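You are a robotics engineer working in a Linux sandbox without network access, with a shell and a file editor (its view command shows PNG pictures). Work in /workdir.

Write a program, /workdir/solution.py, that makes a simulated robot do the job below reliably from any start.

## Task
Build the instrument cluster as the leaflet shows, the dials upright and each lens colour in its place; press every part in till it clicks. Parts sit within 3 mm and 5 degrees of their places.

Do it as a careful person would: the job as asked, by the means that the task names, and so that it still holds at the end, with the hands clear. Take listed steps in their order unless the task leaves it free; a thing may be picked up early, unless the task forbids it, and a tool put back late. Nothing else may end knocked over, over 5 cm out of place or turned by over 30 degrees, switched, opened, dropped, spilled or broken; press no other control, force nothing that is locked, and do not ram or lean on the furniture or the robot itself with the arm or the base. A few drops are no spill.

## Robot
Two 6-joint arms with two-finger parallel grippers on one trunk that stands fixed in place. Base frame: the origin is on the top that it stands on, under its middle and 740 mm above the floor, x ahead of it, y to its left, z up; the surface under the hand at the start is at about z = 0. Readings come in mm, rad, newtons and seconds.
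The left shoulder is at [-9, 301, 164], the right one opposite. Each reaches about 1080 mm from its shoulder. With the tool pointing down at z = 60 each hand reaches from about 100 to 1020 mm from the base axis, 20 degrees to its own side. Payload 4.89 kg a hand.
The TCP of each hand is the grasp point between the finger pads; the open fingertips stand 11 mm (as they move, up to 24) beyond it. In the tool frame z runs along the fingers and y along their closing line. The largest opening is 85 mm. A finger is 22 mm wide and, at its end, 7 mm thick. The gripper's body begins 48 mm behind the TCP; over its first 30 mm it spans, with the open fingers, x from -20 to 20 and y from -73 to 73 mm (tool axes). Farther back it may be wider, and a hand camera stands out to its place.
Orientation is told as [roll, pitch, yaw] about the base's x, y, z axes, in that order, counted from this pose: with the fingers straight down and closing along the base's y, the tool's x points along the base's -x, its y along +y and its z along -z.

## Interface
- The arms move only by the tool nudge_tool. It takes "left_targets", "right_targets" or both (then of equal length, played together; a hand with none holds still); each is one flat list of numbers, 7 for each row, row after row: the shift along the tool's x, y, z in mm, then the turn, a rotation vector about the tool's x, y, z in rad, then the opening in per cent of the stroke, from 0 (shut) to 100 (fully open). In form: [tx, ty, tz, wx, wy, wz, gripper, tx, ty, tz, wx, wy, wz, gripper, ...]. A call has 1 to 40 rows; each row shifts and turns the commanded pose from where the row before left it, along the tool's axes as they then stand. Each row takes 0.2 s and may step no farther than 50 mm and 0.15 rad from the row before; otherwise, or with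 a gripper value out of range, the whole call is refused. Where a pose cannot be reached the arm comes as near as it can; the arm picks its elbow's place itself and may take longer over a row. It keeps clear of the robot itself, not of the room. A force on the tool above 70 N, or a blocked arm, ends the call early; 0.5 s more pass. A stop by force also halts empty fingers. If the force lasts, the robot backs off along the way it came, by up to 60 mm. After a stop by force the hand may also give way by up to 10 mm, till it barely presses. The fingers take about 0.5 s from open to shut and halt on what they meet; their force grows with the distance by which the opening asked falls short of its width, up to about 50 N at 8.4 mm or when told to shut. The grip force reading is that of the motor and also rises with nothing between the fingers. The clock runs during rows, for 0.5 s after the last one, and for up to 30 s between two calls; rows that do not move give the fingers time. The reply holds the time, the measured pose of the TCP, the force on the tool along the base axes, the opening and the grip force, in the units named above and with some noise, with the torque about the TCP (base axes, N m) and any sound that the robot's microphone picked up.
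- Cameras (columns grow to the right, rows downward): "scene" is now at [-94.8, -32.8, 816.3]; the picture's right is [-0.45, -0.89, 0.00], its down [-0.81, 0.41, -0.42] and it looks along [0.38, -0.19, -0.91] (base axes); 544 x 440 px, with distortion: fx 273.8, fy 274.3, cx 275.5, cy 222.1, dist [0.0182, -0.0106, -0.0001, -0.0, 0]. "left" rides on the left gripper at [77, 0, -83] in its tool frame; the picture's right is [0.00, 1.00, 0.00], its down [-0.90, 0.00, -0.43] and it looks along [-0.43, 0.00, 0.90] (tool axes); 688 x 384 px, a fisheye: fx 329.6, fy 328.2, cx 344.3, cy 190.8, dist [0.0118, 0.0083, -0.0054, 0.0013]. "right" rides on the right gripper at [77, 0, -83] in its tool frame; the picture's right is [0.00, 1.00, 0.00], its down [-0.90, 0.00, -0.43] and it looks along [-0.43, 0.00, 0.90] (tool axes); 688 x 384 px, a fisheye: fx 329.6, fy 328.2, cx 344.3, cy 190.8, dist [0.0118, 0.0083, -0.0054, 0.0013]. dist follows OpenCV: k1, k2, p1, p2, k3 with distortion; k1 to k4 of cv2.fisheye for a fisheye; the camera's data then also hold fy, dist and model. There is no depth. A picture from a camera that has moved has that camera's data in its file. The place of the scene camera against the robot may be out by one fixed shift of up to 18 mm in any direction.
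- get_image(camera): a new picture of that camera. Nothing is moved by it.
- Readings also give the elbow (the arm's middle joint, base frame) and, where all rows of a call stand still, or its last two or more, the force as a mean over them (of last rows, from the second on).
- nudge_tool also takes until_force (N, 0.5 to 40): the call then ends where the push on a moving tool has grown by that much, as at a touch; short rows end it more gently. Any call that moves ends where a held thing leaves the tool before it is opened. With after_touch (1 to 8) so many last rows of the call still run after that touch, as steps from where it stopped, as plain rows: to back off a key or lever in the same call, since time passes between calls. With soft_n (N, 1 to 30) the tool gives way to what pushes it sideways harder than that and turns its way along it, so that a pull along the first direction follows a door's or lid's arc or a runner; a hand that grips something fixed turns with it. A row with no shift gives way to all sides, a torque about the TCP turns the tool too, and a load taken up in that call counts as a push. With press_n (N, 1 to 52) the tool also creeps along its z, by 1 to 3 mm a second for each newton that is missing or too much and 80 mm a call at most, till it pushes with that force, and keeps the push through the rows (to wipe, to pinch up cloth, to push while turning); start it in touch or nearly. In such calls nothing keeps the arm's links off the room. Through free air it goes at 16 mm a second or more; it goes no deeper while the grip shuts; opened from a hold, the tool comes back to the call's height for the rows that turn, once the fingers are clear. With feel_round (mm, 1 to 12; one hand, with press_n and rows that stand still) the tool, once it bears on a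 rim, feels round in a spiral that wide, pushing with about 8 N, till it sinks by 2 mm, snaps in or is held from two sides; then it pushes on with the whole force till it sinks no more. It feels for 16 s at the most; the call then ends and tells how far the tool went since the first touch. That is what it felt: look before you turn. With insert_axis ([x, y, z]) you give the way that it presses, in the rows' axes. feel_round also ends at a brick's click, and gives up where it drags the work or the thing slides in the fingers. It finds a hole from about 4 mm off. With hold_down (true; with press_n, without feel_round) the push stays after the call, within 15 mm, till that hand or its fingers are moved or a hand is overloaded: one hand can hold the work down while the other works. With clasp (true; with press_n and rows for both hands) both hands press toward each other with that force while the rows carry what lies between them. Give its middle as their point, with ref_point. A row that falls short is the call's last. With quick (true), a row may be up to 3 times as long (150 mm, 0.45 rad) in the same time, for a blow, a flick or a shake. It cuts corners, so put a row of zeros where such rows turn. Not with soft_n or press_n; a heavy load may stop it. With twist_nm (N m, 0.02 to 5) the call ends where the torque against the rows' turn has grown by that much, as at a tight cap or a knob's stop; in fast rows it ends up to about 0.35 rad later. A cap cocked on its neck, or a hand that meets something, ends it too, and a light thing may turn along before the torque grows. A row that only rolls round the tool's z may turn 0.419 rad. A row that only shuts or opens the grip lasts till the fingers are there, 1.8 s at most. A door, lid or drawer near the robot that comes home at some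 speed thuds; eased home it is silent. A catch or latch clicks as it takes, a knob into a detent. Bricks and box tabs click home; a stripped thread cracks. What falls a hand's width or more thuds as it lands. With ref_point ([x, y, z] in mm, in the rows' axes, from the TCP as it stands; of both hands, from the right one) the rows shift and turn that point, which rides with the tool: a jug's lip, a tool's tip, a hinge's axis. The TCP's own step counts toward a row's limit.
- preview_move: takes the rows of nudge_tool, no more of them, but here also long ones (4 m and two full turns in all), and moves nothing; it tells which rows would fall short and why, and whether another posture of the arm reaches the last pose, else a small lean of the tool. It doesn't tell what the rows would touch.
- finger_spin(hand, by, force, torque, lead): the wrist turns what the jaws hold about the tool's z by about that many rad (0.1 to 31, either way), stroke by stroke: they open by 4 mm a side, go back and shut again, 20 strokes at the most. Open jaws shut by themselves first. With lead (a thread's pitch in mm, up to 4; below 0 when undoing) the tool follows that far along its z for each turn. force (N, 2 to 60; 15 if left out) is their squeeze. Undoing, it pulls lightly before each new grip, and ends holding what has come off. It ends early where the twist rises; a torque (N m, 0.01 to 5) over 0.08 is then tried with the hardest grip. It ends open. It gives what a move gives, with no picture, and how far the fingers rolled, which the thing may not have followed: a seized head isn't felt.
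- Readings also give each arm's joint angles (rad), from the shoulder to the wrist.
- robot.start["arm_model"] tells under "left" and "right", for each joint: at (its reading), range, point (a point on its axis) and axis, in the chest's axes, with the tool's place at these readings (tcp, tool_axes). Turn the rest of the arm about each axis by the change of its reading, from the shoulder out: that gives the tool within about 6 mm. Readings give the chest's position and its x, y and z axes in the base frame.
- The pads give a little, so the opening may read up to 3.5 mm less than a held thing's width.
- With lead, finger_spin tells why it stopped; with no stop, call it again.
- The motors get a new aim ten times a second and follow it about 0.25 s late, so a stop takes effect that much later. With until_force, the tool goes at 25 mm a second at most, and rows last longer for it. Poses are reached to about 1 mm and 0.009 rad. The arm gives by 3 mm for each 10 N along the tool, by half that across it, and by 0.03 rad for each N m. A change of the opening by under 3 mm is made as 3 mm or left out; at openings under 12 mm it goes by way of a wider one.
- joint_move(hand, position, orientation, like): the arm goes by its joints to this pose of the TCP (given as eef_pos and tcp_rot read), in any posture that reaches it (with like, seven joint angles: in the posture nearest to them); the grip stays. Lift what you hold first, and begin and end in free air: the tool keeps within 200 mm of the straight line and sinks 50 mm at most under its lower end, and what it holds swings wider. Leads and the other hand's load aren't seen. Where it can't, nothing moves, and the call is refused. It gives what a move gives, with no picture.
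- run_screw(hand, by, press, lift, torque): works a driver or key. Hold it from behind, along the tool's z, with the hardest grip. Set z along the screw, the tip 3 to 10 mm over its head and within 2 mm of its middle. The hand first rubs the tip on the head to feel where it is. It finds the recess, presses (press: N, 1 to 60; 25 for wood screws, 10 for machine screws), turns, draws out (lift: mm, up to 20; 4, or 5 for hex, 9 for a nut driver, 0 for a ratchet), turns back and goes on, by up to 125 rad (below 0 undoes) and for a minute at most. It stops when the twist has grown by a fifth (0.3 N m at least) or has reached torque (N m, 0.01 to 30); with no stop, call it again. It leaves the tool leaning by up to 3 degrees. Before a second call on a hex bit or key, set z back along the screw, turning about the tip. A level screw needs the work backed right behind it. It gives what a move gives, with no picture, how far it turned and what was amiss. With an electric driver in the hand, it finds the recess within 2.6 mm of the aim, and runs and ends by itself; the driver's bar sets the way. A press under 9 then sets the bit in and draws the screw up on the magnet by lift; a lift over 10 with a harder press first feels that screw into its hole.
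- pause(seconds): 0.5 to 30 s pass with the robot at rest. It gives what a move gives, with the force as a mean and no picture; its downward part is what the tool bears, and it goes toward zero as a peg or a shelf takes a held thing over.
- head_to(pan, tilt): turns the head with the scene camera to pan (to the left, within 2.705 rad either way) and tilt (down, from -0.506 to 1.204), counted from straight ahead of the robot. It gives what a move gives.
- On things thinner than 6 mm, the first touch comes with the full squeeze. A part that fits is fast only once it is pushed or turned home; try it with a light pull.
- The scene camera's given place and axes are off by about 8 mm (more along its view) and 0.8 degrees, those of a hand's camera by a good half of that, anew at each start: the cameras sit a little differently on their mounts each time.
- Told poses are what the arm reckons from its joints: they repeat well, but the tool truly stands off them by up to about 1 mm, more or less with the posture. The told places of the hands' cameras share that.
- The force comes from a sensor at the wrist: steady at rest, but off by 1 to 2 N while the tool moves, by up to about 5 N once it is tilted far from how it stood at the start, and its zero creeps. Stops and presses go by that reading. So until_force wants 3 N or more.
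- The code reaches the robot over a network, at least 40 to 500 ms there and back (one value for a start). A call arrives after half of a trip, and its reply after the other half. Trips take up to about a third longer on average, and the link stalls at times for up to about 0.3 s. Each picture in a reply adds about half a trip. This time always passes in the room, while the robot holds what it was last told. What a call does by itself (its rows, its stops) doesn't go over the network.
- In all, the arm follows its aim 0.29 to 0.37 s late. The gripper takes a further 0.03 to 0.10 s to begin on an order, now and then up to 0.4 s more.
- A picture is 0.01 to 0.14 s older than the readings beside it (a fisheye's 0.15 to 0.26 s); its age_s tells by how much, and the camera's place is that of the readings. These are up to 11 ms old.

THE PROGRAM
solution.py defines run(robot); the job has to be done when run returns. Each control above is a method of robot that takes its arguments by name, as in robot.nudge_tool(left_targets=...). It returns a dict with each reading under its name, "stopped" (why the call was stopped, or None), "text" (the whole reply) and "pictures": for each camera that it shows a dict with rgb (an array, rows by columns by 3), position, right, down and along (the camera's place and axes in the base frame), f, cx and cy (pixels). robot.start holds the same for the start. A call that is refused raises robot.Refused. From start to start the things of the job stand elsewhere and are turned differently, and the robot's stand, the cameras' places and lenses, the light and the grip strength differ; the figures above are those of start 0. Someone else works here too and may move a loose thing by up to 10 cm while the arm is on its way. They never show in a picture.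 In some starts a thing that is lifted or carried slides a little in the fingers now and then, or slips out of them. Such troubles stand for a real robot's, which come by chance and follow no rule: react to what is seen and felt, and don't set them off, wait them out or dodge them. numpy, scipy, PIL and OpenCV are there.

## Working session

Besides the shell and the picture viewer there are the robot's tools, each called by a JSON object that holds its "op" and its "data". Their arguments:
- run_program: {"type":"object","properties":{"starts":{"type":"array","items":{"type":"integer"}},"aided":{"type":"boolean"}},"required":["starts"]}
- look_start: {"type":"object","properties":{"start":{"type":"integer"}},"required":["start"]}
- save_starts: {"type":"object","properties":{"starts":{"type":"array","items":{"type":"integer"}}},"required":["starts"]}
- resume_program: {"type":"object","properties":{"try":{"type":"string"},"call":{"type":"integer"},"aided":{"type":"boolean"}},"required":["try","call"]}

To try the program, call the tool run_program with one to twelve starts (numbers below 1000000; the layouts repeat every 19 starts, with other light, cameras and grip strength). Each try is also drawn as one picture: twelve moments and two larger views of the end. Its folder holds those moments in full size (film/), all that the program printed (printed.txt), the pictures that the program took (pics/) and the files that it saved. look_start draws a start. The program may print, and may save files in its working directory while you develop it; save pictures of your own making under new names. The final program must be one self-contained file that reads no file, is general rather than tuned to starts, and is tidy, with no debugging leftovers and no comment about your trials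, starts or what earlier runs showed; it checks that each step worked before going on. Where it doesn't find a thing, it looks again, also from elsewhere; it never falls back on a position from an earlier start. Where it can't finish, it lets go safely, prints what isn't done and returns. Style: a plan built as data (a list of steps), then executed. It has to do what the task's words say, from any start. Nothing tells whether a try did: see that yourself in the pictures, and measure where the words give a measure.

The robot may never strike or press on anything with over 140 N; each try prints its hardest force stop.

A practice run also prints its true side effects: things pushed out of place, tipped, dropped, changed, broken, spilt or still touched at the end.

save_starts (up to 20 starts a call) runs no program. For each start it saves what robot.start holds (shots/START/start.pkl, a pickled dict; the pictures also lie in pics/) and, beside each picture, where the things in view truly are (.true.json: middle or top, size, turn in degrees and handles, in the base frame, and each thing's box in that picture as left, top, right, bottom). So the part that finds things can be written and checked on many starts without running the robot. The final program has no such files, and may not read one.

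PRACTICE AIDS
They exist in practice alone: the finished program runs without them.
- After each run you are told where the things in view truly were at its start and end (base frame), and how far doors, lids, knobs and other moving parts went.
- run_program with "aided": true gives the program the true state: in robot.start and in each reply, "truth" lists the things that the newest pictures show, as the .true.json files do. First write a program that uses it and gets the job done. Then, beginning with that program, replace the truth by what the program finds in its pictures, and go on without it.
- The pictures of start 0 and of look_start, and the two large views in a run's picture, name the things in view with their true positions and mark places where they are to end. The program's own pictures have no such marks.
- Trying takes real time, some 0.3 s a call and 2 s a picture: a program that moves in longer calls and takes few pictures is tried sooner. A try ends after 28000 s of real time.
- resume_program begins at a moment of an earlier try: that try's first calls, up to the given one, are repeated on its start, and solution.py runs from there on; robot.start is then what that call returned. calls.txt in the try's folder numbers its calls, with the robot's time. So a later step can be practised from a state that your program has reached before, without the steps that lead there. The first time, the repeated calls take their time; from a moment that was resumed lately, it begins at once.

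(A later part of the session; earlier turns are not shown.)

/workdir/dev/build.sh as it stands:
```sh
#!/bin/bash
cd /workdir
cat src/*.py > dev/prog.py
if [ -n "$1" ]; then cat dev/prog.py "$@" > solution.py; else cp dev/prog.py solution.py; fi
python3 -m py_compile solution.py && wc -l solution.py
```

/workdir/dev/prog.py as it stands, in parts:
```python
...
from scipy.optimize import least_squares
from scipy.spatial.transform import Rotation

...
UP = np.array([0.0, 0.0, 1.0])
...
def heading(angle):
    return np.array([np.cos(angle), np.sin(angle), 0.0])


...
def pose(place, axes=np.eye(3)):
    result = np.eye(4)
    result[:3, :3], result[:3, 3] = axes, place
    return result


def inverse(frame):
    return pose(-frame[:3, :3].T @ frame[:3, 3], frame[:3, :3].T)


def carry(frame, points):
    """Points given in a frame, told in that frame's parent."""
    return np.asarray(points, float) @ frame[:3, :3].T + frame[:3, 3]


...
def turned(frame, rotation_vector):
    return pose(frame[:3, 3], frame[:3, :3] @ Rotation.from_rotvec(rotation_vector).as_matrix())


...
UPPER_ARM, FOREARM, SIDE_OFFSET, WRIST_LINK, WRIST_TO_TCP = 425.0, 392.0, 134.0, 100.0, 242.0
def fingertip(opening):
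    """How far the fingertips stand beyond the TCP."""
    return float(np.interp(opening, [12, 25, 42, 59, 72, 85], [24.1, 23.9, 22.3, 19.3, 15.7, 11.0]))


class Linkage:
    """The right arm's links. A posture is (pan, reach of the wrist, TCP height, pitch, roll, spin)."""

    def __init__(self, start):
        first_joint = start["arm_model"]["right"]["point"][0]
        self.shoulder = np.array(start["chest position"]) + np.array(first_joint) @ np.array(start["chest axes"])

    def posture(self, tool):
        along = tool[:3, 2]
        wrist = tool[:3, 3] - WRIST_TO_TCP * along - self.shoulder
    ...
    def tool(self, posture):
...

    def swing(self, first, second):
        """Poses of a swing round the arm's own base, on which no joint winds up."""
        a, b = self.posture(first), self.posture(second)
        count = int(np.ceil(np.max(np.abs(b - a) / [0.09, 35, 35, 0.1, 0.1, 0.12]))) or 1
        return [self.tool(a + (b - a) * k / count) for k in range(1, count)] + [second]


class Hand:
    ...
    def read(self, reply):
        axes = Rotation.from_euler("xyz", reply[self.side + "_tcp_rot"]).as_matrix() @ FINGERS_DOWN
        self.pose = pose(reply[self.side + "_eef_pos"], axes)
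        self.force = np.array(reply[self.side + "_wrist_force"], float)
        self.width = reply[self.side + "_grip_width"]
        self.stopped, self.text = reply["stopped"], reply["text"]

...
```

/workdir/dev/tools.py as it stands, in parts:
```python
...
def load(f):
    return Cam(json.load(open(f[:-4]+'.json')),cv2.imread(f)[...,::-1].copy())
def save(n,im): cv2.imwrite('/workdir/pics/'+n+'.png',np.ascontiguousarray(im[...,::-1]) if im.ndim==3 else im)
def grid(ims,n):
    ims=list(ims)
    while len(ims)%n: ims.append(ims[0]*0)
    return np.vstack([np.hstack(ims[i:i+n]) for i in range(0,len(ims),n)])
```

{"op": "run_program", "data": {"starts": [29,30,31,32,33,34,35,36,37], "aided": true}}

```text
start 29: the program ran to its end; ended at 30 s after 28 calls; force stops 0; side effects: none; picture: runs/015_start29/film.png
truly, at the start (base frame, mm): warning bulb middle [223.0, -116.0, 6.0], turned 9.0 degrees; warning bulb middle [167.0, -381.0, 6.0], turned -146.0 degrees; warning bulb middle [137.0, -262.0, 6.0], turned -123.0 degrees; warning bulb middle [338.0, -433.0, 6.0], turned 74.0 degrees; warning bulb middle [454.0, -268.0, 6.0], turned -67.0 degrees; speedometer middle [75.0, -157.0, 13.0], turned -16.0 degrees; fuel gauge middle [407.0, 26.0, 13.0], turned 37.0 degrees; cluster cover middle [217.0, -497.0, 20.0], turned -7.0 degrees; large bezel middle [405.0, -76.0, 7.0], turned -32.0 degrees; small bezel middle [462.0, -182.0, 7.0], turned 20.0 degrees; orange lens middle [439.0, -322.0, 8.0], turned -83.0 degrees; green lens middle [157.0, -335.0, 8.0], turned 144.0 degrees; blue lens middle [390.0, -449.0, 8.0], turned 49.0 degrees; red lens middle [382.0, -511.0, 8.0], turned 33.0 degrees; orange lens middle [261.0, -347.0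, 8.0], turned -31.0 degrees; clutch spring middle [285.0, -741.0, 12.0], turned -90.0 degrees
truly, at the end (base frame, mm): warning bulb middle [223.0, -116.0, 6.0], turned 9.0 degrees; warning bulb middle [167.0, -381.0, 6.0], turned -146.0 degrees; warning bulb middle [137.0, -262.0, 6.0], turned -123.0 degrees; warning bulb middle [338.0, -433.0, 6.0], turned 74.0 degrees; warning bulb middle [454.0, -268.0, 6.0], turned -67.0 degrees; speedometer middle [75.0, -157.0, 13.0], turned -16.0 degrees; fuel gauge middle [407.0, 26.0, 13.0], turned 37.0 degrees; cluster cover middle [217.0, -497.0, 20.0], turned -7.0 degrees; large bezel middle [405.0, -76.0, 7.0], turned -32.0 degrees; small bezel middle [462.0, -182.0, 7.0], turned 20.0 degrees; orange lens middle [439.0, -322.0, 8.0], turned -83.0 degrees; green lens middle [157.0, -335.0, 8.0], turned 144.0 degrees; blue lens middle [390.0, -449.0, 8.0], turned 49.0 degrees; red lens middle [382.0, -511.0, 8.0], turned 33.0 degrees; orange lens middle [261.0, -347.0, 8.0], turned -31.0 degrees; friction plate middle [142.0, -635.0, 12.0], turned -90.0 degrees

start 30: the program ran to its end; ended at 27 s after 28 calls; force stops 0; side effects: none; picture: runs/015_start30/film.png
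truly, at the start (base frame, mm): warning bulb middle [471.0, -220.0, 6.0], turned -57.0 degrees; warning bulb middle [292.0, 40.0, 6.0], turned 74.0 degrees; warning bulb middle [194.0, -18.0, 6.0], turned 161.0 degrees; warning bulb middle [136.0, 7.0, 6.0], turned -112.0 degrees; warning bulb middle [487.0, -329.0, 6.0], turned -162.0 degrees; speedometer middle [121.0, -102.0, 13.0], turned 123.0 degrees; fuel gauge middle [431.0, -44.0, 13.0], turned -157.0 degrees; cluster cover middle [281.0, -453.0, 20.0], turned 172.0 degrees; large bezel middle [264.0, -66.0, 7.0], turned -70.0 degrees; small bezel middle [418.0, -154.0, 7.0], turned -31.0 degrees; orange lens middle [294.0, -130.0, 8.0], turned 91.0 degrees; green lens middle [441.0, -321.0, 8.0], turned -67.0 degrees; blue lens middle [262.0, -193.0, 8.0], turned 179.0 degrees; red lens middle [271.0, -310.0, 8.0], turned -90.0 degrees; orange lens middle [410.0, -447.0, 8.0], turned -55.0 degrees; friction plate middle [408.0, -635.0, 12.0], turned -90.0 degrees
truly, at the end (base frame, mm): warning bulb middle [471.0, -220.0, 6.0], turned -57.0 degrees; warning bulb middle [292.0, 40.0, 6.0], turned 74.0 degrees; warning bulb middle [194.0, -18.0, 6.0], turned 161.0 degrees; warning bulb middle [136.0, 7.0, 6.0], turned -112.0 degrees; warning bulb middle [487.0, -329.0, 6.0], turned -162.0 degrees; speedometer middle [121.0, -102.0, 13.0], turned 123.0 degrees; fuel gauge middle [431.0, -44.0, 13.0], turned -157.0 degrees; cluster cover middle [281.0, -453.0, 20.0], turned 172.0 degrees; large bezel middle [264.0, -66.0, 7.0], turned -70.0 degrees; small bezel middle [418.0, -154.0, 7.0], turned -31.0 degrees; orange lens middle [294.0, -130.0, 8.0], turned 91.0 degrees; green lens middle [441.0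, -321.0, 8.0], turned -67.0 degrees; blue lens middle [262.0, -193.0, 8.0], turned 179.0 degrees; red lens middle [271.0, -310.0, 8.0], turned -90.0 degrees; orange lens middle [410.0, -447.0, 8.0], turned -55.0 degrees; friction plate middle [142.0, -635.0, 12.0], turned -90.0 degrees

start 31: the program ran to its end; ended at 26 s after 28 calls; force stops 0; side effects: none; picture: runs/015_start31/film.png
truly, at the start (base frame, mm): warning bulb middle [419.0, -279.0, 6.0], turned 51.0 degrees; warning bulb middle [367.0, -298.0, 6.0], turned 165.0 degrees; warning bulb middle [310.0, -22.0, 6.0], turned -65.0 degrees; warning bulb middle [206.0, -249.0, 6.0], turned -153.0 degrees; warning bulb middle [429.0, -94.0, 6.0], turned 19.0 degrees; speedometer middle [106.0, 25.0, 13.0], turned 146.0 degrees; fuel gauge middle [67.0, -290.0, 13.0], turned -77.0 degrees; cluster cover middle [223.0, -415.0, 20.0], turned -92.0 degrees; large bezel middle [243.0, -47.0, 7.0], turned -73.0 degrees; small bezel middle [376.0, 108.0, 7.0], turned 109.0 degrees; orange lens middle [418.0, -51.0, 8.0], turned -120.0 degrees; green lens middle [365.0, -198.0, 8.0], turned -30.0 degrees; blue lens middle [341.0, -372.0, 8.0], turned -98.0 degrees; red lens middle [235.0, -303.0, 8.0], turned -91.0 degrees; orange lens middle [379.0, -415.0, 8.0], turned -42.0 degrees; pressure plate middle [376.0, -807.0, 10.0], turned -90.0 degrees
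truly, at the end (base frame, mm): warning bulb middle [419.0, -279.0, 6.0], turned 51.0 degrees; warning bulb middle [367.0, -298.0, 6.0], turned 165.0 degrees; warning bulb middle [310.0, -22.0, 6.0], turned -65.0 degrees; warning bulb middle [206.0, -249.0, 6.0], turned -153.0 degrees; warning bulb middle [429.0, -94.0, 6.0], turned 19.0 degrees; speedometer middle [106.0, 25.0, 13.0], turned 146.0 degrees; cluster cover middle [223.0, -415.0, 20.0], turned -92.0 degrees; large bezel middle [243.0, -47.0, 7.0], turned -73.0 degrees; small bezel middle [376.0, 108.0, 7.0], turned 109.0 degrees; orange lens middle [418.0, -51.0, 8.0], turned -120.0 degrees; green lens middle [365.0, -198.0, 8.0], turned -30.0 degrees; blue lens middle [341.0, -372.0, 8.0], turned -98.0 degrees; red lens middle [235.0, -303.0, 8.0], turned -91.0 degrees; orange lens middle [379.0, -415.0, 8.0], turned -42.0 degrees; friction plate middle [225.0, -585.0, 12.0], turned -90.0 degrees; friction plate middle [92.0, -585.0, 12.0], turned -90.0 degrees

start 32: the program ran to its end; ended at 37 s after 28 calls; force stops 0; side effects: none; picture: runs/015_start32/film.png
truly, at the start (base frame, mm): warning bulb middle [158.0, -248.0, 6.0], turned 8.0 degrees; warning bulb middle [403.0, -330.0, 6.0], turned 174.0 degrees; warning bulb middle [460.0, -362.0, 6.0], turned 39.0 degrees; warning bulb middle [174.0, -388.0, 6.0], turned 174.0 degrees; warning bulb middle [252.0, -516.0, 6.0], turned 109.0 degrees; speedometer middle [338.0, -58.0, 13.0], turned -179.0 degrees; fuel gauge middle [227.0, -69.0, 13.0], turned 25.0 degrees; cluster cover middle [337.0, -470.0, 20.0], turned -87.0 degrees; large bezel middle [433.0, -127.0, 7.0], turned 111.0 degrees; small bezel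 middle [470.0, 23.0, 7.0], turned 119.0 degrees; orange lens middle [62.0, -251.0, 8.0], turned 86.0 degrees; green lens middle [103.0, -318.0, 8.0], turned 137.0 degrees; blue lens middle [452.0, -299.0, 8.0], turned 103.0 degrees; red lens middle [434.0, -245.0, 8.0], turned 75.0 degrees; orange lens middle [439.0, -413.0, 8.0], turned -31.0 degrees; leaflet middle [612.0, -236.0, 133.0], turned -89.0 degrees
truly, at the end (base frame, mm): warning bulb middle [158.0, -248.0, 6.0], turned 8.0 degrees; warning bulb middle [403.0, -330.0, 6.0], turned 174.0 degrees; warning bulb middle [460.0, -362.0, 6.0], turned 39.0 degrees; warning bulb middle [174.0, -388.0, 6.0], turned 174.0 degrees; warning bulb middle [252.0, -516.0, 6.0], turned 109.0 degrees; speedometer middle [338.0, -58.0, 13.0], turned -179.0 degrees; fuel gauge middle [227.0, -69.0, 13.0], turned 25.0 degrees; cluster cover middle [337.0, -470.0, 20.0], turned -87.0 degrees; large bezel middle [433.0, -127.0, 7.0], turned 111.0 degrees; small bezel middle [470.0, 23.0, 7.0], turned 119.0 degrees; blue lens middle [452.0, -299.0, 8.0], turned 103.0 degrees; red lens middle [434.0, -245.0, 8.0], turned 75.0 degrees; orange lens middle [439.0, -413.0, 8.0], turned -31.0 degrees; friction plate middle [142.0, -635.0, 12.0], turned -90.0 degrees; friction plate middle [275.0, -635.0, 12.0], turned -90.0 degrees; clutch spring middle [233.0, -741.0, 12.0], turned -90.0 degrees

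start 33: the program ran to its end; ended at 26 s after 28 calls; force stops 0; side effects: none; picture: runs/015_start33/film.png
truly, at the start (base frame, mm): warning bulb middle [338.0, -291.0, 6.0], turned 86.0 degrees; warning bulb middle [20.0, -297.0, 6.0], turned 7.0 degrees; warning bulb middle [254.0, 85.0, 6.0], turned -130.0 degrees; warning bulb middle [415.0, -272.0, 6.0], turned -161.0 degrees; warning bulb middle [403.0, -329.0, 6.0], turned -47.0 degrees; speedometer middle [148.0, -5.0, 13.0], turned 151.0 degrees; fuel gauge middle [386.0, -92.0, 13.0], turned -26.0 degrees; cluster cover middle [232.0, -393.0, 20.0], turned -113.0 degrees; large bezel middle [89.0, -257.0, 7.0], turned -106.0 degrees; small bezel middle [50.0, 86.0, 7.0], turned 93.0 degrees; orange lens middle [349.0, -358.0, 8.0], turned -42.0 degrees; green lens middle [434.0, -232.0, 8.0], turned 106.0 degrees; blue lens middle [371.0, -201.0, 8.0], turned 137.0 degrees; red lens middle [408.0, -418.0, 8.0], turned -20.0 degrees; orange lens middle [438.0, -483.0, 8.0], turned 120.0 degrees; friction plate middle [358.0, -585.0, 12.0], turned -90.0 degrees
truly, at the end (base frame, mm): warning bulb middle [338.0, -291.0, 6.0], turned 86.0 degrees; warning bulb middle [254.0, 85.0, 6.0], turned -130.0 degrees; warning bulb middle [415.0, -272.0, 6.0], turned -161.0 degrees; warning bulb middle [403.0, -329.0, 6.0], turned -47.0 degrees; speedometer middle [148.0, -5.0, 13.0], turned 151.0 degrees; fuel gauge middle [386.0, -92.0, 13.0], turned -26.0 degrees; cluster cover middle [232.0, -393.0, 20.0], turned -113.0 degrees; large bezel middle [89.0, -257.0, 7.0], turned -106.0 degrees; small bezel middle [50.0, 86.0, 7.0], turned 93.0 degrees; orange lens middle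 [349.0, -358.0, 8.0], turned -42.0 degrees; green lens middle [434.0, -232.0, 8.0], turned 106.0 degrees; blue lens middle [371.0, -201.0, 8.0], turned 137.0 degrees; red lens middle [408.0, -418.0, 8.0], turned -20.0 degrees; orange lens middle [438.0, -483.0, 8.0], turned 120.0 degrees; friction plate middle [225.0, -585.0, 12.0], turned -90.0 degrees; friction plate middle [92.0, -585.0, 12.0], turned -90.0 degrees

start 34: the program ran to its end; ended at 26 s after 28 calls; force stops 0; side effects: none; picture: runs/015_start34/film.png
truly, at the start (base frame, mm): warning bulb middle [276.0, 25.0, 6.0], turned 151.0 degrees; warning bulb middle [246.0, -165.0, 6.0], turned -135.0 degrees; warning bulb middle [271.0, -323.0, 6.0], turned 146.0 degrees; warning bulb middle [94.0, -166.0, 6.0], turned 93.0 degrees; warning bulb middle [386.0, -379.0, 6.0], turned 78.0 degrees; speedometer middle [268.0, -48.0, 13.0], turned -168.0 degrees; fuel gauge middle [71.0, -97.0, 13.0], turned -84.0 degrees; cluster cover middle [254.0, -467.0, 20.0], turned -6.0 degrees; large bezel middle [386.0, -102.0, 7.0], turned -1.0 degrees; small bezel middle [399.0, -9.0, 7.0], turned 150.0 degrees; orange lens middle [169.0, -122.0, 8.0], turned 50.0 degrees; green lens middle [140.0, -295.0, 8.0], turned -8.0 degrees; blue lens middle [180.0, -232.0, 8.0], turned 67.0 degrees; red lens middle [453.0, -384.0, 8.0], turned -158.0 degrees; orange lens middle [436.0, -163.0, 8.0], turned 127.0 degrees; friction plate middle [408.0, -635.0, 12.0], turned -90.0 degrees
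truly, at the end (base frame, mm): warning bulb middle [276.0, 25.0, 6.0], turned 151.0 degrees; warning bulb middle [246.0, -165.0, 6.0], turned -135.0 degrees; warning bulb middle [271.0, -323.0, 6.0], turned 146.0 degrees; warning bulb middle [386.0, -379.0, 6.0], turned 78.0 degrees; speedometer middle [268.0, -48.0, 13.0], turned -168.0 degrees; fuel gauge middle [71.0, -97.0, 13.0], turned -84.0 degrees; cluster cover middle [254.0, -467.0, 20.0], turned -6.0 degrees; large bezel middle [386.0, -102.0, 7.0], turned -1.0 degrees; small bezel middle [399.0, -9.0, 7.0], turned 150.0 degrees; orange lens middle [169.0, -122.0, 8.0], turned 50.0 degrees; green lens middle [140.0, -295.0, 8.0], turned -8.0 degrees; blue lens middle [180.0, -232.0, 8.0], turned 67.0 degrees; red lens middle [453.0, -384.0, 8.0], turned -158.0 degrees; orange lens middle [436.0, -163.0, 8.0], turned 127.0 degrees; friction plate middle [142.0, -635.0, 12.0], turned -90.0 degrees; friction plate middle [275.0, -635.0, 12.0], turned -90.0 degrees

start 35: the program ran to its end; ended at 31 s after 28 calls; force stops 0; side effects: none; picture: runs/015_start35/film.png
truly, at the start (base frame, mm): warning bulb middle [413.0, -350.0, 6.0], turned -143.0 degrees; warning bulb middle [458.0, -346.0, 6.0], turned 162.0 degrees; warning bulb middle [517.0, -506.0, 6.0], turned 152.0 degrees; warning bulb middle [80.0, -115.0, 6.0], turned 49.0 degrees; warning bulb middle [271.0, -127.0, 6.0], turned 96.0 degrees; speedometer middle [198.0, -108.0, 13.0], turned 121.0 degrees; fuel gauge middle [321.0, -76.0, 13.0], turned 1.0 degrees; cluster cover middle [267.0, -466.0, 20.0], turned -93.0 degrees; large bezel middle [457.0, -182.0, 7.0], turned -170.0 degrees; small bezel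 middle [285.0, 13.0, 7.0], turned -24.0 degrees; orange lens middle [442.0, -399.0, 8.0], turned -74.0 degrees; green lens middle [260.0, -310.0, 8.0], turned -52.0 degrees; blue lens middle [473.0, -247.0, 8.0], turned 35.0 degrees; red lens middle [403.0, -468.0, 8.0], turned -59.0 degrees; orange lens middle [133.0, -290.0, 8.0], turned -104.0 degrees; clutch spring middle [285.0, -741.0, 12.0], turned -90.0 degrees
truly, at the end (base frame, mm): warning bulb middle [413.0, -350.0, 6.0], turned -143.0 degrees; warning bulb middle [458.0, -346.0, 6.0], turned 162.0 degrees; warning bulb middle [517.0, -506.0, 6.0], turned 152.0 degrees; warning bulb middle [80.0, -115.0, 6.0], turned 49.0 degrees; warning bulb middle [271.0, -127.0, 6.0], turned 96.0 degrees; speedometer middle [198.0, -108.0, 13.0], turned 121.0 degrees; fuel gauge middle [321.0, -76.0, 13.0], turned 1.0 degrees; cluster cover middle [267.0, -466.0, 20.0], turned -93.0 degrees; large bezel middle [457.0, -182.0, 7.0], turned -170.0 degrees; small bezel middle [285.0, 13.0, 7.0], turned -24.0 degrees; orange lens middle [442.0, -399.0, 8.0], turned -74.0 degrees; green lens middle [260.0, -310.0, 8.0], turned -52.0 degrees; blue lens middle [473.0, -247.0, 8.0], turned 35.0 degrees; red lens middle [403.0, -468.0, 8.0], turned -59.0 degrees; orange lens middle [133.0, -290.0, 8.0], turned -104.0 degrees; friction plate middle [142.0, -635.0, 12.0], turned -90.0 degrees

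start 36: the program ran to its end; ended at 30 s after 28 calls; force stops 0; side effects: none; picture: runs/015_start36/film.png
truly, at the start (base frame, mm): warning bulb middle [276.0, -70.0, 6.0], turned -12.0 degrees; warning bulb middle [139.0, -161.0, 6.0], turned -117.0 degrees; warning bulb middle [307.0, 27.0, 6.0], turned -145.0 degrees; warning bulb middle [493.0, -475.0, 6.0], turned -42.0 degrees; warning bulb middle [122.0, -205.0, 6.0], turned -71.0 degrees; speedometer middle [433.0, 83.0, 13.0], turned 41.0 degrees; fuel gauge middle [226.0, 6.0, 13.0], turned 168.0 degrees; cluster cover middle [280.0, -425.0, 20.0], turned -90.0 degrees; large bezel middle [250.0, 99.0, 7.0], turned 179.0 degrees; small bezel middle [48.0, -104.0, 7.0], turned 166.0 degrees; orange lens middle [475.0, -351.0, 8.0], turned -34.0 degrees; green lens middle [427.0, -237.0, 8.0], turned -107.0 degrees; blue lens middle [372.0, -362.0, 8.0], turned -11.0 degrees; red lens middle [77.0, -288.0, 8.0], turned -164.0 degrees; orange lens middle [463.0, -173.0, 8.0], turned 47.0 degrees; friction plate middle [408.0, -585.0, 12.0], turned -90.0 degrees
truly, at the end (base frame, mm): warning bulb middle [276.0, -70.0, 6.0], turned -12.0 degrees; warning bulb middle [139.0, -161.0, 6.0], turned -117.0 degrees; warning bulb middle [307.0, 27.0, 6.0], turned -145.0 degrees; warning bulb middle [493.0, -475.0, 6.0], turned -42.0 degrees; warning bulb middle [122.0, -205.0, 6.0], turned -71.0 degrees; speedometer middle [433.0, 83.0, 13.0], turned 41.0 degrees; fuel gauge middle [226.0, 6.0, 13.0], turned 168.0 degrees; cluster cover middle [280.0, -425.0, 20.0], turned -90.0 degrees; large bezel middle [250.0, 99.0, 7.0], turned 179.0 degrees; small bezel middle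 [48.0, -104.0, 7.0], turned 166.0 degrees; orange lens middle [475.0, -351.0, 8.0], turned -34.0 degrees; green lens middle [427.0, -237.0, 8.0], turned -107.0 degrees; blue lens middle [372.0, -362.0, 8.0], turned -11.0 degrees; red lens middle [77.0, -288.0, 8.0], turned -164.0 degrees; orange lens middle [463.0, -173.0, 8.0], turned 47.0 degrees; friction plate middle [142.0, -585.0, 12.0], turned -90.0 degrees

start 37: the program ran to its end; ended at 37 s after 28 calls; force stops 0; side effects: none; picture: runs/015_start37/film.png
truly, at the start (base frame, mm): warning bulb middle [392.0, -17.0, 6.0], turned 147.0 degrees; warning bulb middle [373.0, -407.0, 6.0], turned -28.0 degrees; warning bulb middle [412.0, -284.0, 6.0], turned 7.0 degrees; warning bulb middle [168.0, -22.0, 6.0], turned 71.0 degrees; warning bulb middle [416.0, -375.0, 6.0], turned 143.0 degrees; speedometer middle [279.0, -55.0, 13.0], turned -135.0 degrees; fuel gauge middle [152.0, -171.0, 13.0], turned 14.0 degrees; cluster cover middle [248.0, -465.0, 20.0], turned -85.0 degrees; large bezel middle [165.0, -316.0, 7.0], turned 94.0 degrees; small bezel middle [431.0, -106.0, 7.0], turned -17.0 degrees; orange lens middle [454.0, -489.0, 8.0], turned -156.0 degrees; green lens middle [434.0, -220.0, 8.0], turned 157.0 degrees; blue lens middle [112.0, -250.0, 8.0], turned 88.0 degrees; red lens middle [484.0, -381.0, 8.0], turned -130.0 degrees; orange lens middle [463.0, -286.0, 8.0], turned -5.0 degrees; friction plate middle [408.0, -635.0, 12.0], turned -90.0 degrees
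truly, at the end (base frame, mm): warning bulb middle [392.0, -17.0, 6.0], turned 147.0 degrees; warning bulb middle [373.0, -407.0, 6.0], turned -28.0 degrees; warning bulb middle [412.0, -284.0, 6.0], turned 7.0 degrees; warning bulb middle [168.0, -22.0, 6.0], turned 71.0 degrees; warning bulb middle [416.0, -375.0, 6.0], turned 143.0 degrees; speedometer middle [279.0, -55.0, 13.0], turned -135.0 degrees; fuel gauge middle [152.0, -171.0, 13.0], turned 14.0 degrees; cluster cover middle [248.0, -465.0, 20.0], turned -85.0 degrees; large bezel middle [165.0, -316.0, 7.0], turned 94.0 degrees; small bezel middle [431.0, -106.0, 7.0], turned -17.0 degrees; orange lens middle [454.0, -489.0, 8.0], turned -156.0 degrees; green lens middle [434.0, -220.0, 8.0], turned 157.0 degrees; blue lens middle [112.0, -250.0, 8.0], turned 88.0 degrees; red lens middle [484.0, -381.0, 8.0], turned -130.0 degrees; orange lens middle [463.0, -286.0, 8.0], turned -5.0 degrees; friction plate middle [142.0, -635.0, 12.0], turned -90.0 degrees
```

```bash
cd /workdir && python3 - <<'E'
import re
s=open('src/b_arm.py').read()
s=s.replace('''class Linkage:
''','''def balls(start, end, radius, spacing=20.0):
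    """A capsule as rows of (x, y, z, radius)."""
    count = int(np.linalg.norm(np.subtract(end, start)) / spacing) + 2
    return np.column_stack([np.linspace(start, end, count), np.full(count, radius)])


def gripper_shape(opening):
    """Balls that fill the gripper and its camera, in the tool frame."""
    tip, half = fingertip(opening), opening / 2
    shape = [balls([0, 0, -95], [0, 0, -130], 42), balls([45, -14, -92], [45, 14, -92], 16),
             balls([82, -14, -100], [82, 14, -100], 18)]
    for side in (-1, 1):
        for x in (-7.5, -2.5, 2.5, 7.5):
            shape.append(balls([x, side * (half + 3.5), tip - 3.5], [x, side * (half + 3.5), tip - 38], 3.5, 4))
            shape.append(balls([x, side * (half + 3.5), tip - 3.5], [x, side * (half + 11), tip - 38], 3.5, 4))
        for x in (-9, 9):
            elbow = [x, side * (48 + 0.35 * half), -60]
            shape.append(balls([x / 2, side * (half + 12), tip - 42], elbow, 9, 8))
            shape.append(balls([x, side * (half + 8), tip - 48], [x, 0, -64], 11, 10))
            shape.append(balls(elbow, [x, side * 25, -78], 11, 10))
    return np.vstack(shape)


def placed(frame, shape):
    return np.column_stack([carry(frame, shape[:, :3]), shape[:, 3]])


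def gap(first, second):
    """The least room between two sets of balls."""
    return (cdist(first[:, :3], second[:, :3]) - first[:, 3:] - second[:, 3]).min()


HEAD_POST = np.vstack([balls([0, 0, 0], [0, 0, 800], 36), balls([10, 0, -10], [10, 0, 0], 58),
                       balls([62, -12, 10], [62, 12, 10], 22)])


class Linkage:
''')
s=s.replace('''    def swing(self''','''    def links(self, tool):
        """Balls for base and upper arm, and balls for forearm and wrist, at this pose of the tool."""
        pan, _, _, pitch, _, _ = self.posture(tool)
        ahead, aside = heading(pan), heading(pan + np.pi / 2)
        wrist = tool[:3, 3] - WRIST_TO_TCP * tool[:3, 2]
        middle = wrist - WRIST_LINK * (ahead * np.cos(pitch) + UP * np.sin(pitch))
        out, rise = (middle - self.shoulder) @ ahead, middle[2] - self.shoulder[2]
        span = max(np.hypot(out, rise), 50.0)
        bend = np.arccos(min(1.0, (UPPER_ARM ** 2 + span ** 2 - FOREARM ** 2) / (2 * UPPER_ARM * span)))
        lift = np.arctan2(rise, out) + bend
        elbow = self.shoulder + UPPER_ARM * (ahead * np.cos(lift) + UP * np.sin(lift))
        foot, first = self.shoulder * [1, 1, 0], middle - SIDE_OFFSET * aside
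        inner = [balls(foot, foot + 10 * UP, 76), balls(foot, self.shoulder + 20 * UP, 62),
                 balls(self.shoulder, self.shoulder + 158 * aside, 62),
                 balls(self.shoulder + 138 * aside, elbow + 138 * aside, 52)]
        outer = [balls(first, elbow, 42, 30), balls(first - 8 * aside, middle, 42), balls(middle, wrist, 42),
                 balls(wrist - 20 * tool[:3, 2], wrist + 100 * tool[:3, 2], 42)]
        return np.vstack(inner), np.vstack(outer)

    def swing(self''')
open('src/b_arm.py','w').write(s)
s=open('src/a_geometry.py').read()
s=s.replace("from scipy.spatial.transform","from scipy.spatial.distance import cdist\nfrom scipy.spatial.transform")
open('src/a_geometry.py','w').write(s)
E
cat > src/c_view.py <<'E'
# ---------------------------------------------------------------------------------------------
# Pictures of the hand camera
# ---------------------------------------------------------------------------------------------

class View:
    """A fisheye picture. The mount, a shift and a turn in the camera's axes, is shared by all views."""

    def __init__(self, picture, tool, mount, robot_shape):
        self.rgb = np.asarray(picture["rgb"], np.float32)
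        self.focal = np.array([picture["f"], picture["fy"]])
        self.centre = np.array([picture["cx"], picture["cy"]])
        self.lens = np.r_[np.asarray(picture["dist"])[::-1], 1.0]
        axes = np.column_stack([picture["right"], picture["down"], picture["along"]])
        self.told = pose(tool[:3, 3], Rotation.from_matrix(axes).as_matrix())
        if not mount.any():
            mount[:3] = carry(inverse(self.told), picture["position"])
        self.mount = mount
        self.clear = self.unhidden(robot_shape)

    @property
    def frame(self):
        return self.told @ turned(pose(self.mount[:3]), self.mount[3:])

    @property
    def place(self):
        return carry(self.told, self.mount[:3])

    def project(self, points):
        local = carry(inverse(self.frame), points)
        aside = np.hypot(local[..., 0], local[..., 1]) + 1e-9
        angle = np.arctan2(aside, local[..., 2])
        return local[..., :2] * (angle * np.polyval(self.lens, angle ** 2) / aside)[..., None] * self.focal + self.centre

    def unhidden(self, robot_shape):
        """Mask of the pixels that show neither the robot nor the lens's black corners."""
        rows, columns = self.rgb.shape[:2]
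        pixels = np.stack(np.meshgrid(np.arange(1.5, columns, 4), np.arange(1.5, rows, 4)), -1)
        plane = (pixels - self.centre) / self.focal
        bent = np.linalg.norm(plane, axis=-1, keepdims=True)
        angle = bent / np.polyval(self.lens, bent ** 2)
        rays = np.concatenate([plane * np.sin(angle) / bent, np.cos(angle)], -1)
        centres = carry(inverse(self.frame), robot_shape[:, :3])
        distance = np.linalg.norm(centres, axis=1)
        seen = distance > robot_shape[:, 3] + 25
        limit = np.sqrt(distance[seen] ** 2 - (robot_shape[seen, 3] + 1.5) ** 2)
        clear = (rays @ centres[seen].T < limit).all(-1) & (angle[..., 0] < 1.0)
        return cv2.resize(clear.astype(np.uint8), (columns, rows), interpolation=cv2.INTER_NEAREST)

    def sample(self, pixels):
        """Colours at the pixels, and whether each shows the room."""
        pixels = pixels.astype(np.float32)
        return (cv2.remap(self.rgb, pixels, None, cv2.INTER_LINEAR, borderMode=cv2.BORDER_REPLICATE),
                cv2.remap(self.clear, pixels, None, cv2.INTER_NEAREST) > 0)

    def flatten(self, grid, height):
        """The picture as seen from straight above, true for what lies at this height."""
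        return self.sample(self.project(grid.points(height)))


@dataclass
class Grid:
    """A raster on the bench: rows run along x, columns along y."""
    low: tuple
    high: tuple
    cell: float

    @classmethod
    def around(cls, place, half, cell):
        return cls((place[0] - half, place[1] - half), (place[0] + half, place[1] + half), cell)

    def points(self, height=0.0):
        x, y = np.meshgrid(*(np.arange(a, b + 1e-6, self.cell) for a, b in zip(self.low, self.high)), indexing="ij")
        return np.stack([x, y, np.full_like(x, height, float)], -1)

    def place(self, index):
        return np.array(self.low) + np.asarray(index) * self.cell

    def index(self, places):
        return np.rint((np.asarray(places)[..., :2] - self.low) / self.cell).astype(int)


E
dev/build.sh && cat > dev/data.py <<'E'
import glob,pickle,json,os,sys
from prog import *
from tools import save,grid as tile
START=pickle.load(open('/workdir/shots/0/start.pkl','rb')); LK=Linkage(START)
def survey_runs(): return {int(f.split('start')[1].split('/')[0]):f for f in sorted(glob.glob('/workdir/runs/01[345]_*/survey.pkl'))}
def mkview(T,p,mount,w=85):
    return View(p,T,mount,np.vstack([*LK.links(T),HEAD_POST,placed(T,gripper_shape(w))]))
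def survey(s):
    o=pickle.load(open(survey_runs()[s],'rb')); m=np.zeros(6); V=[mkview(T,p,m) for T,p,_ in o]; tr={}
    for _,_,t in o:
        t=t['things'] if isinstance(t,dict) else t
        for x in t: tr[(x['name'],tuple(x['centre']))]=x
    return V,list(tr.values())
def u8(a): return np.clip(a,0,255).astype(np.uint8)
def up(a): return np.ascontiguousarray(a[::-1,::-1])
E
cd dev && cat > p1.py <<'E'
from data import *
V,tr=survey(20)
save('a',tile([cv2.resize(up(u8(v.rgb*np.where(v.clear[...,None],1,np.array([1.5,.5,.5]))+np.where(v.clear[...,None],0,np.array([60,0,0])))),None,fx=.6,fy=.6) for v in V],3))
G=Grid((-60,-760),(620,200),2.0); P=G.points(5); ims=[]
for s in range(19,38):
    V,tr=survey(s); best=np.full(P.shape[:2],1e9); im=np.zeros(P.shape)
    for v in V:
        c,ok=v.flatten(G,5); d=np.where(ok,np.linalg.norm(P-v.place,axis=-1),1e9); m=d<best; im[m]=c[m]; best=np.minimum(best,d)
    ims.append(up(u8(im)))
save('b',tile(ims,4))
E
python3 p1.py
```

```text
324 solution.py
```

View /workdir/pics/a.png

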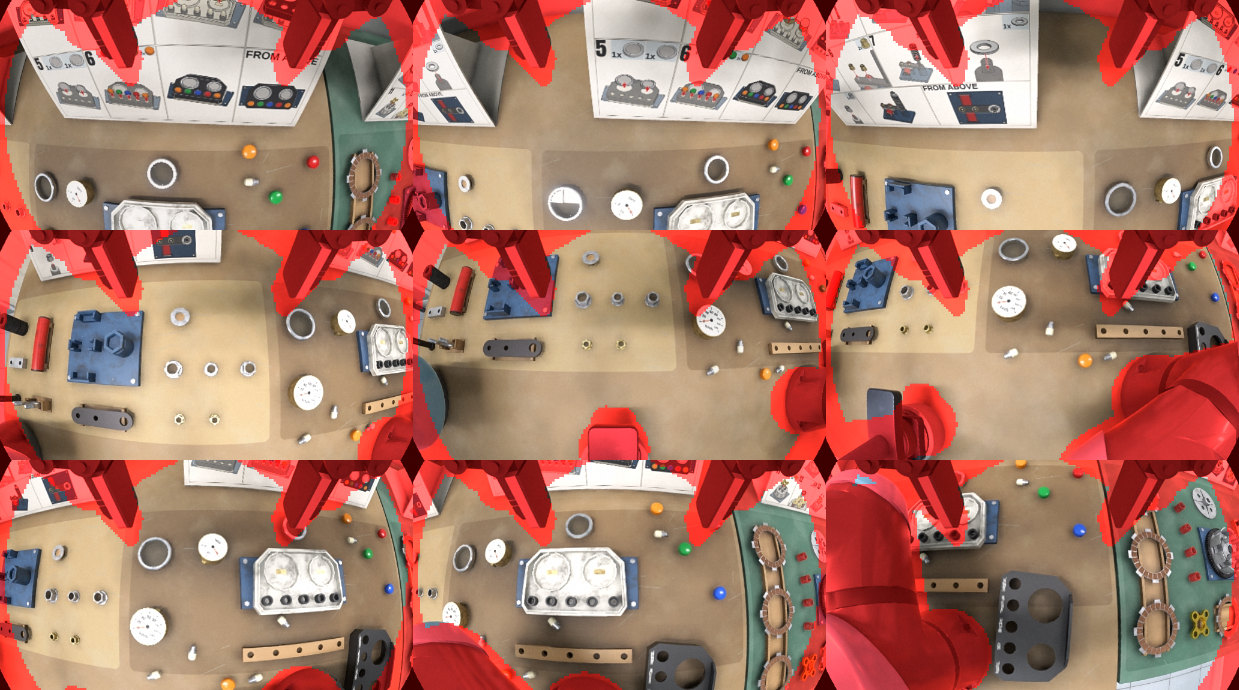

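View /workdir/pics/b.png

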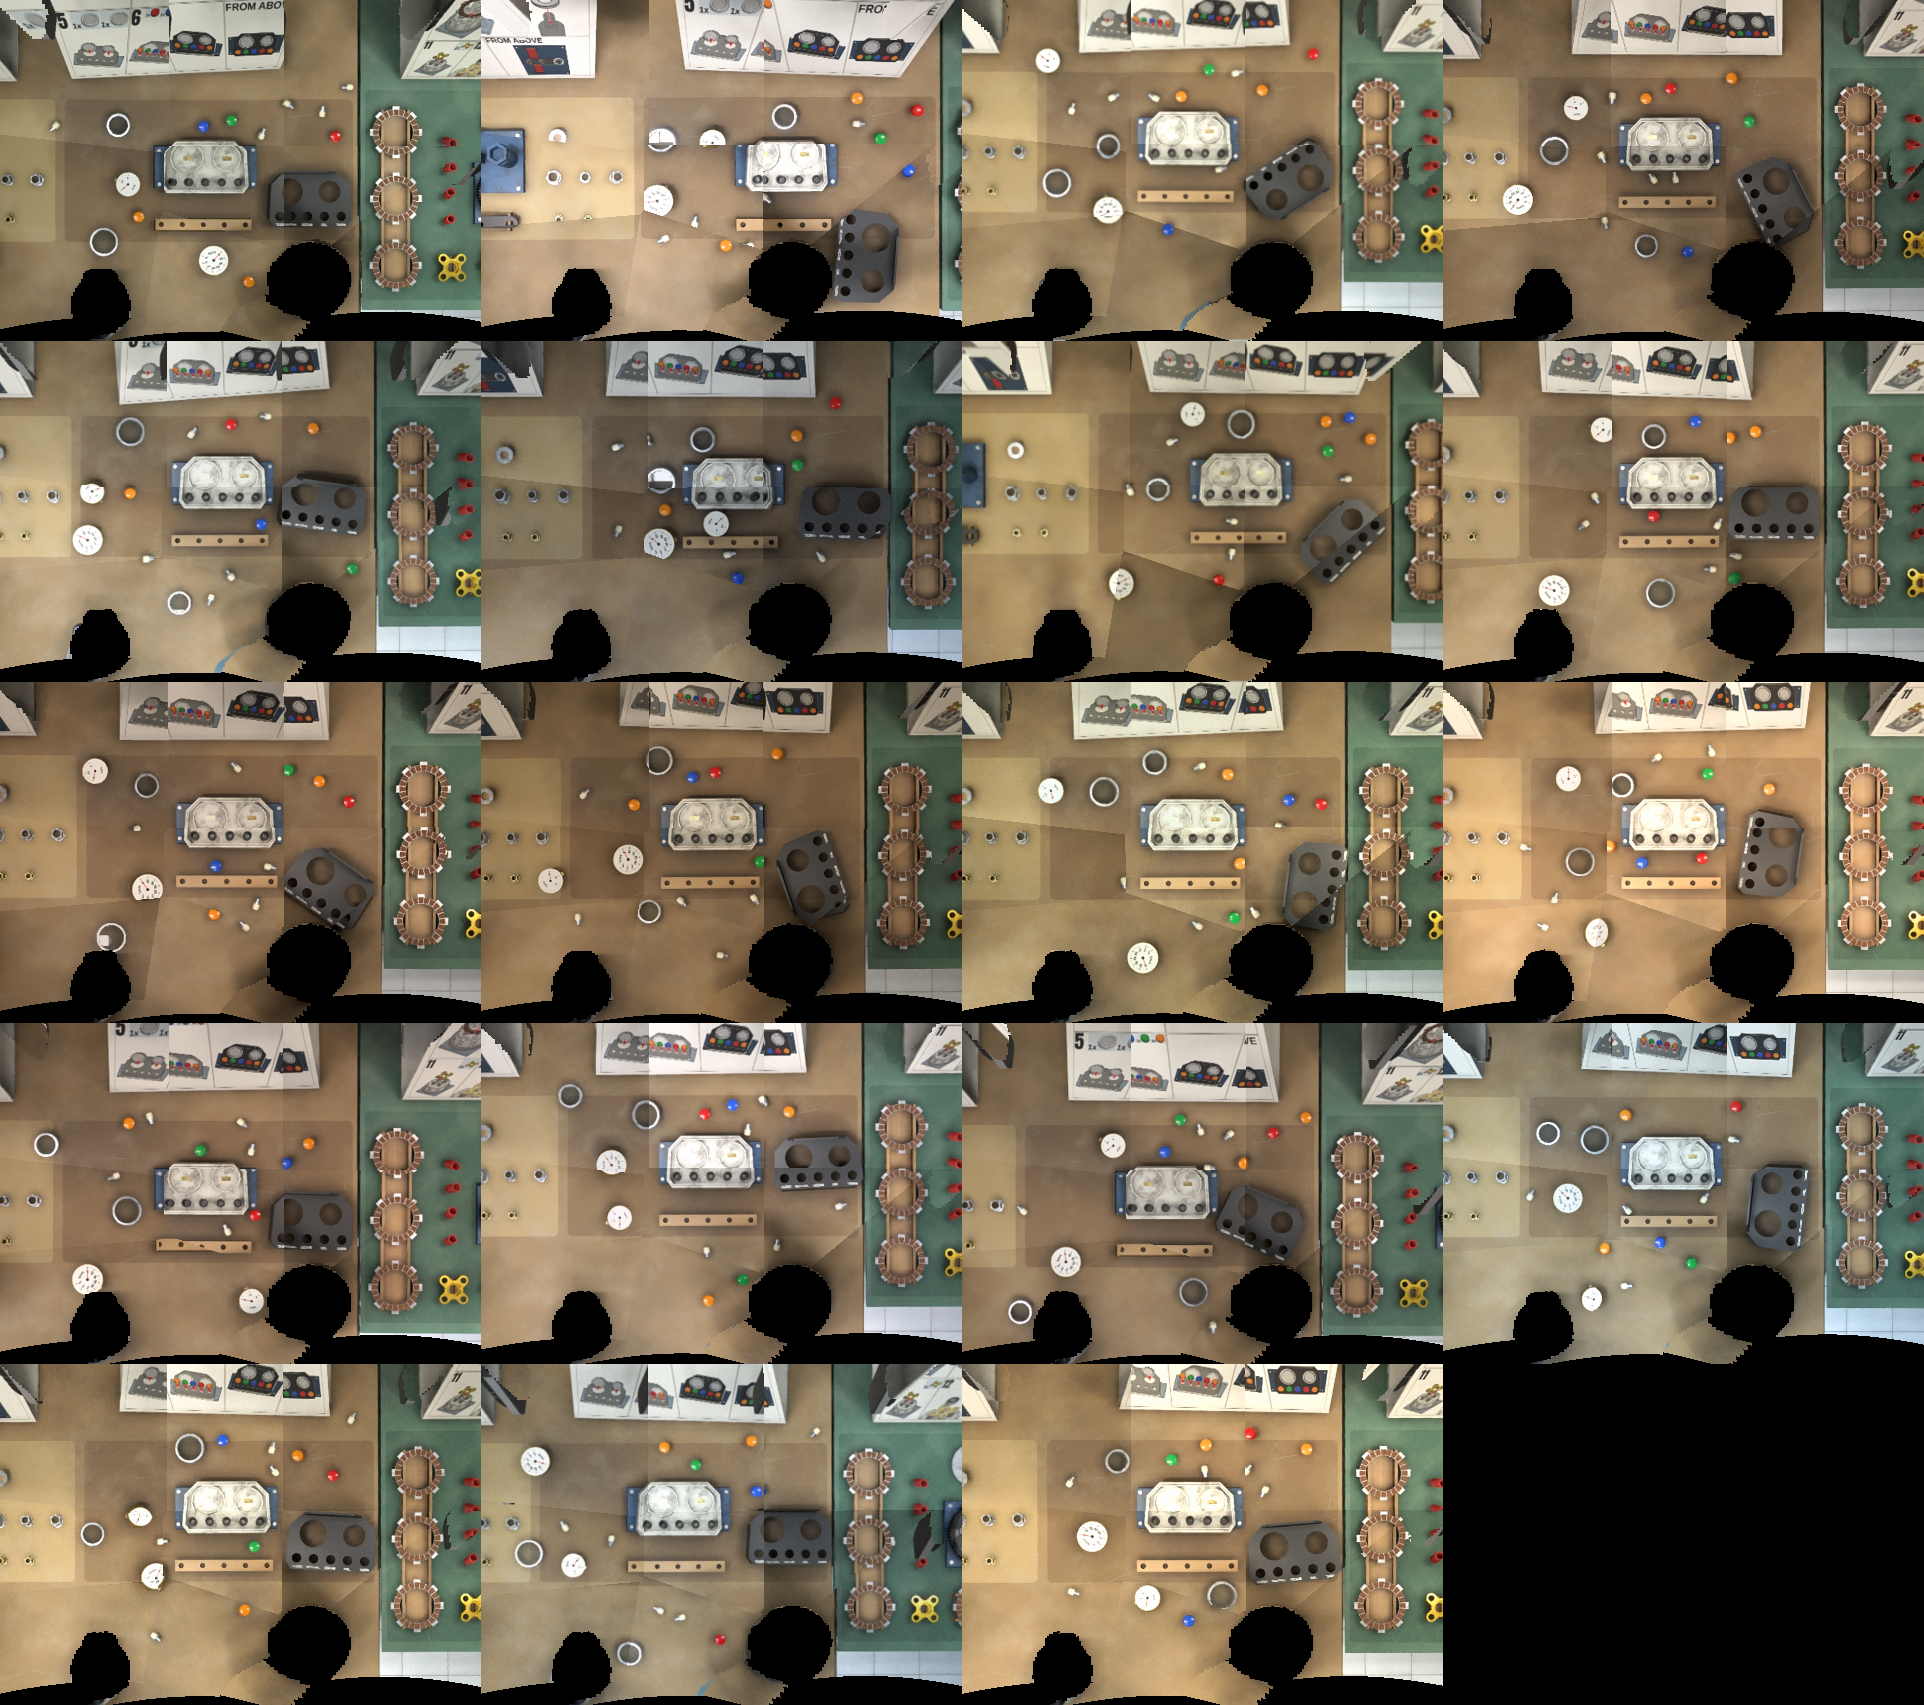

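```bash
cd /workdir/dev && cat > p2.py <<'E'
from data import *
H={'bulb':6,'speedo':26,'fuel':26,'bezel':14,'lens':16}
rows={k:[] for k in H}
for s in range(19,38):
    V,tr=survey(s)
    for t in tr:
        for k,h in H.items():
            if k in t['name']:
                c=np.array(t['centre']);G=Grid.around(c,38,0.8) if k in('speedo','fuel','bezel') else Grid.around(c,23.5,1.0)
                o=[(np.linalg.norm(v.place-c),u8(im)) for v in V for im,ok in [v.flatten(G,h)] if ok[len(ok)//4:-len(ok)//4,len(ok)//4:-len(ok)//4].all()]
                if not o: print(s,t['name'],c,'not seen'); continue
                rows[k].append(up(min(o,key=lambda x:x[0])[1]))
a=tile(rows['speedo']+rows['fuel']+rows['bezel'],19); b=tile(rows['bulb']+rows['lens'],38)
print(a.shape,b.shape); save('a',np.vstack([a,b]))
E
python3 p2.py
```

```text
(384, 1824, 3) (240, 1824, 3)
```

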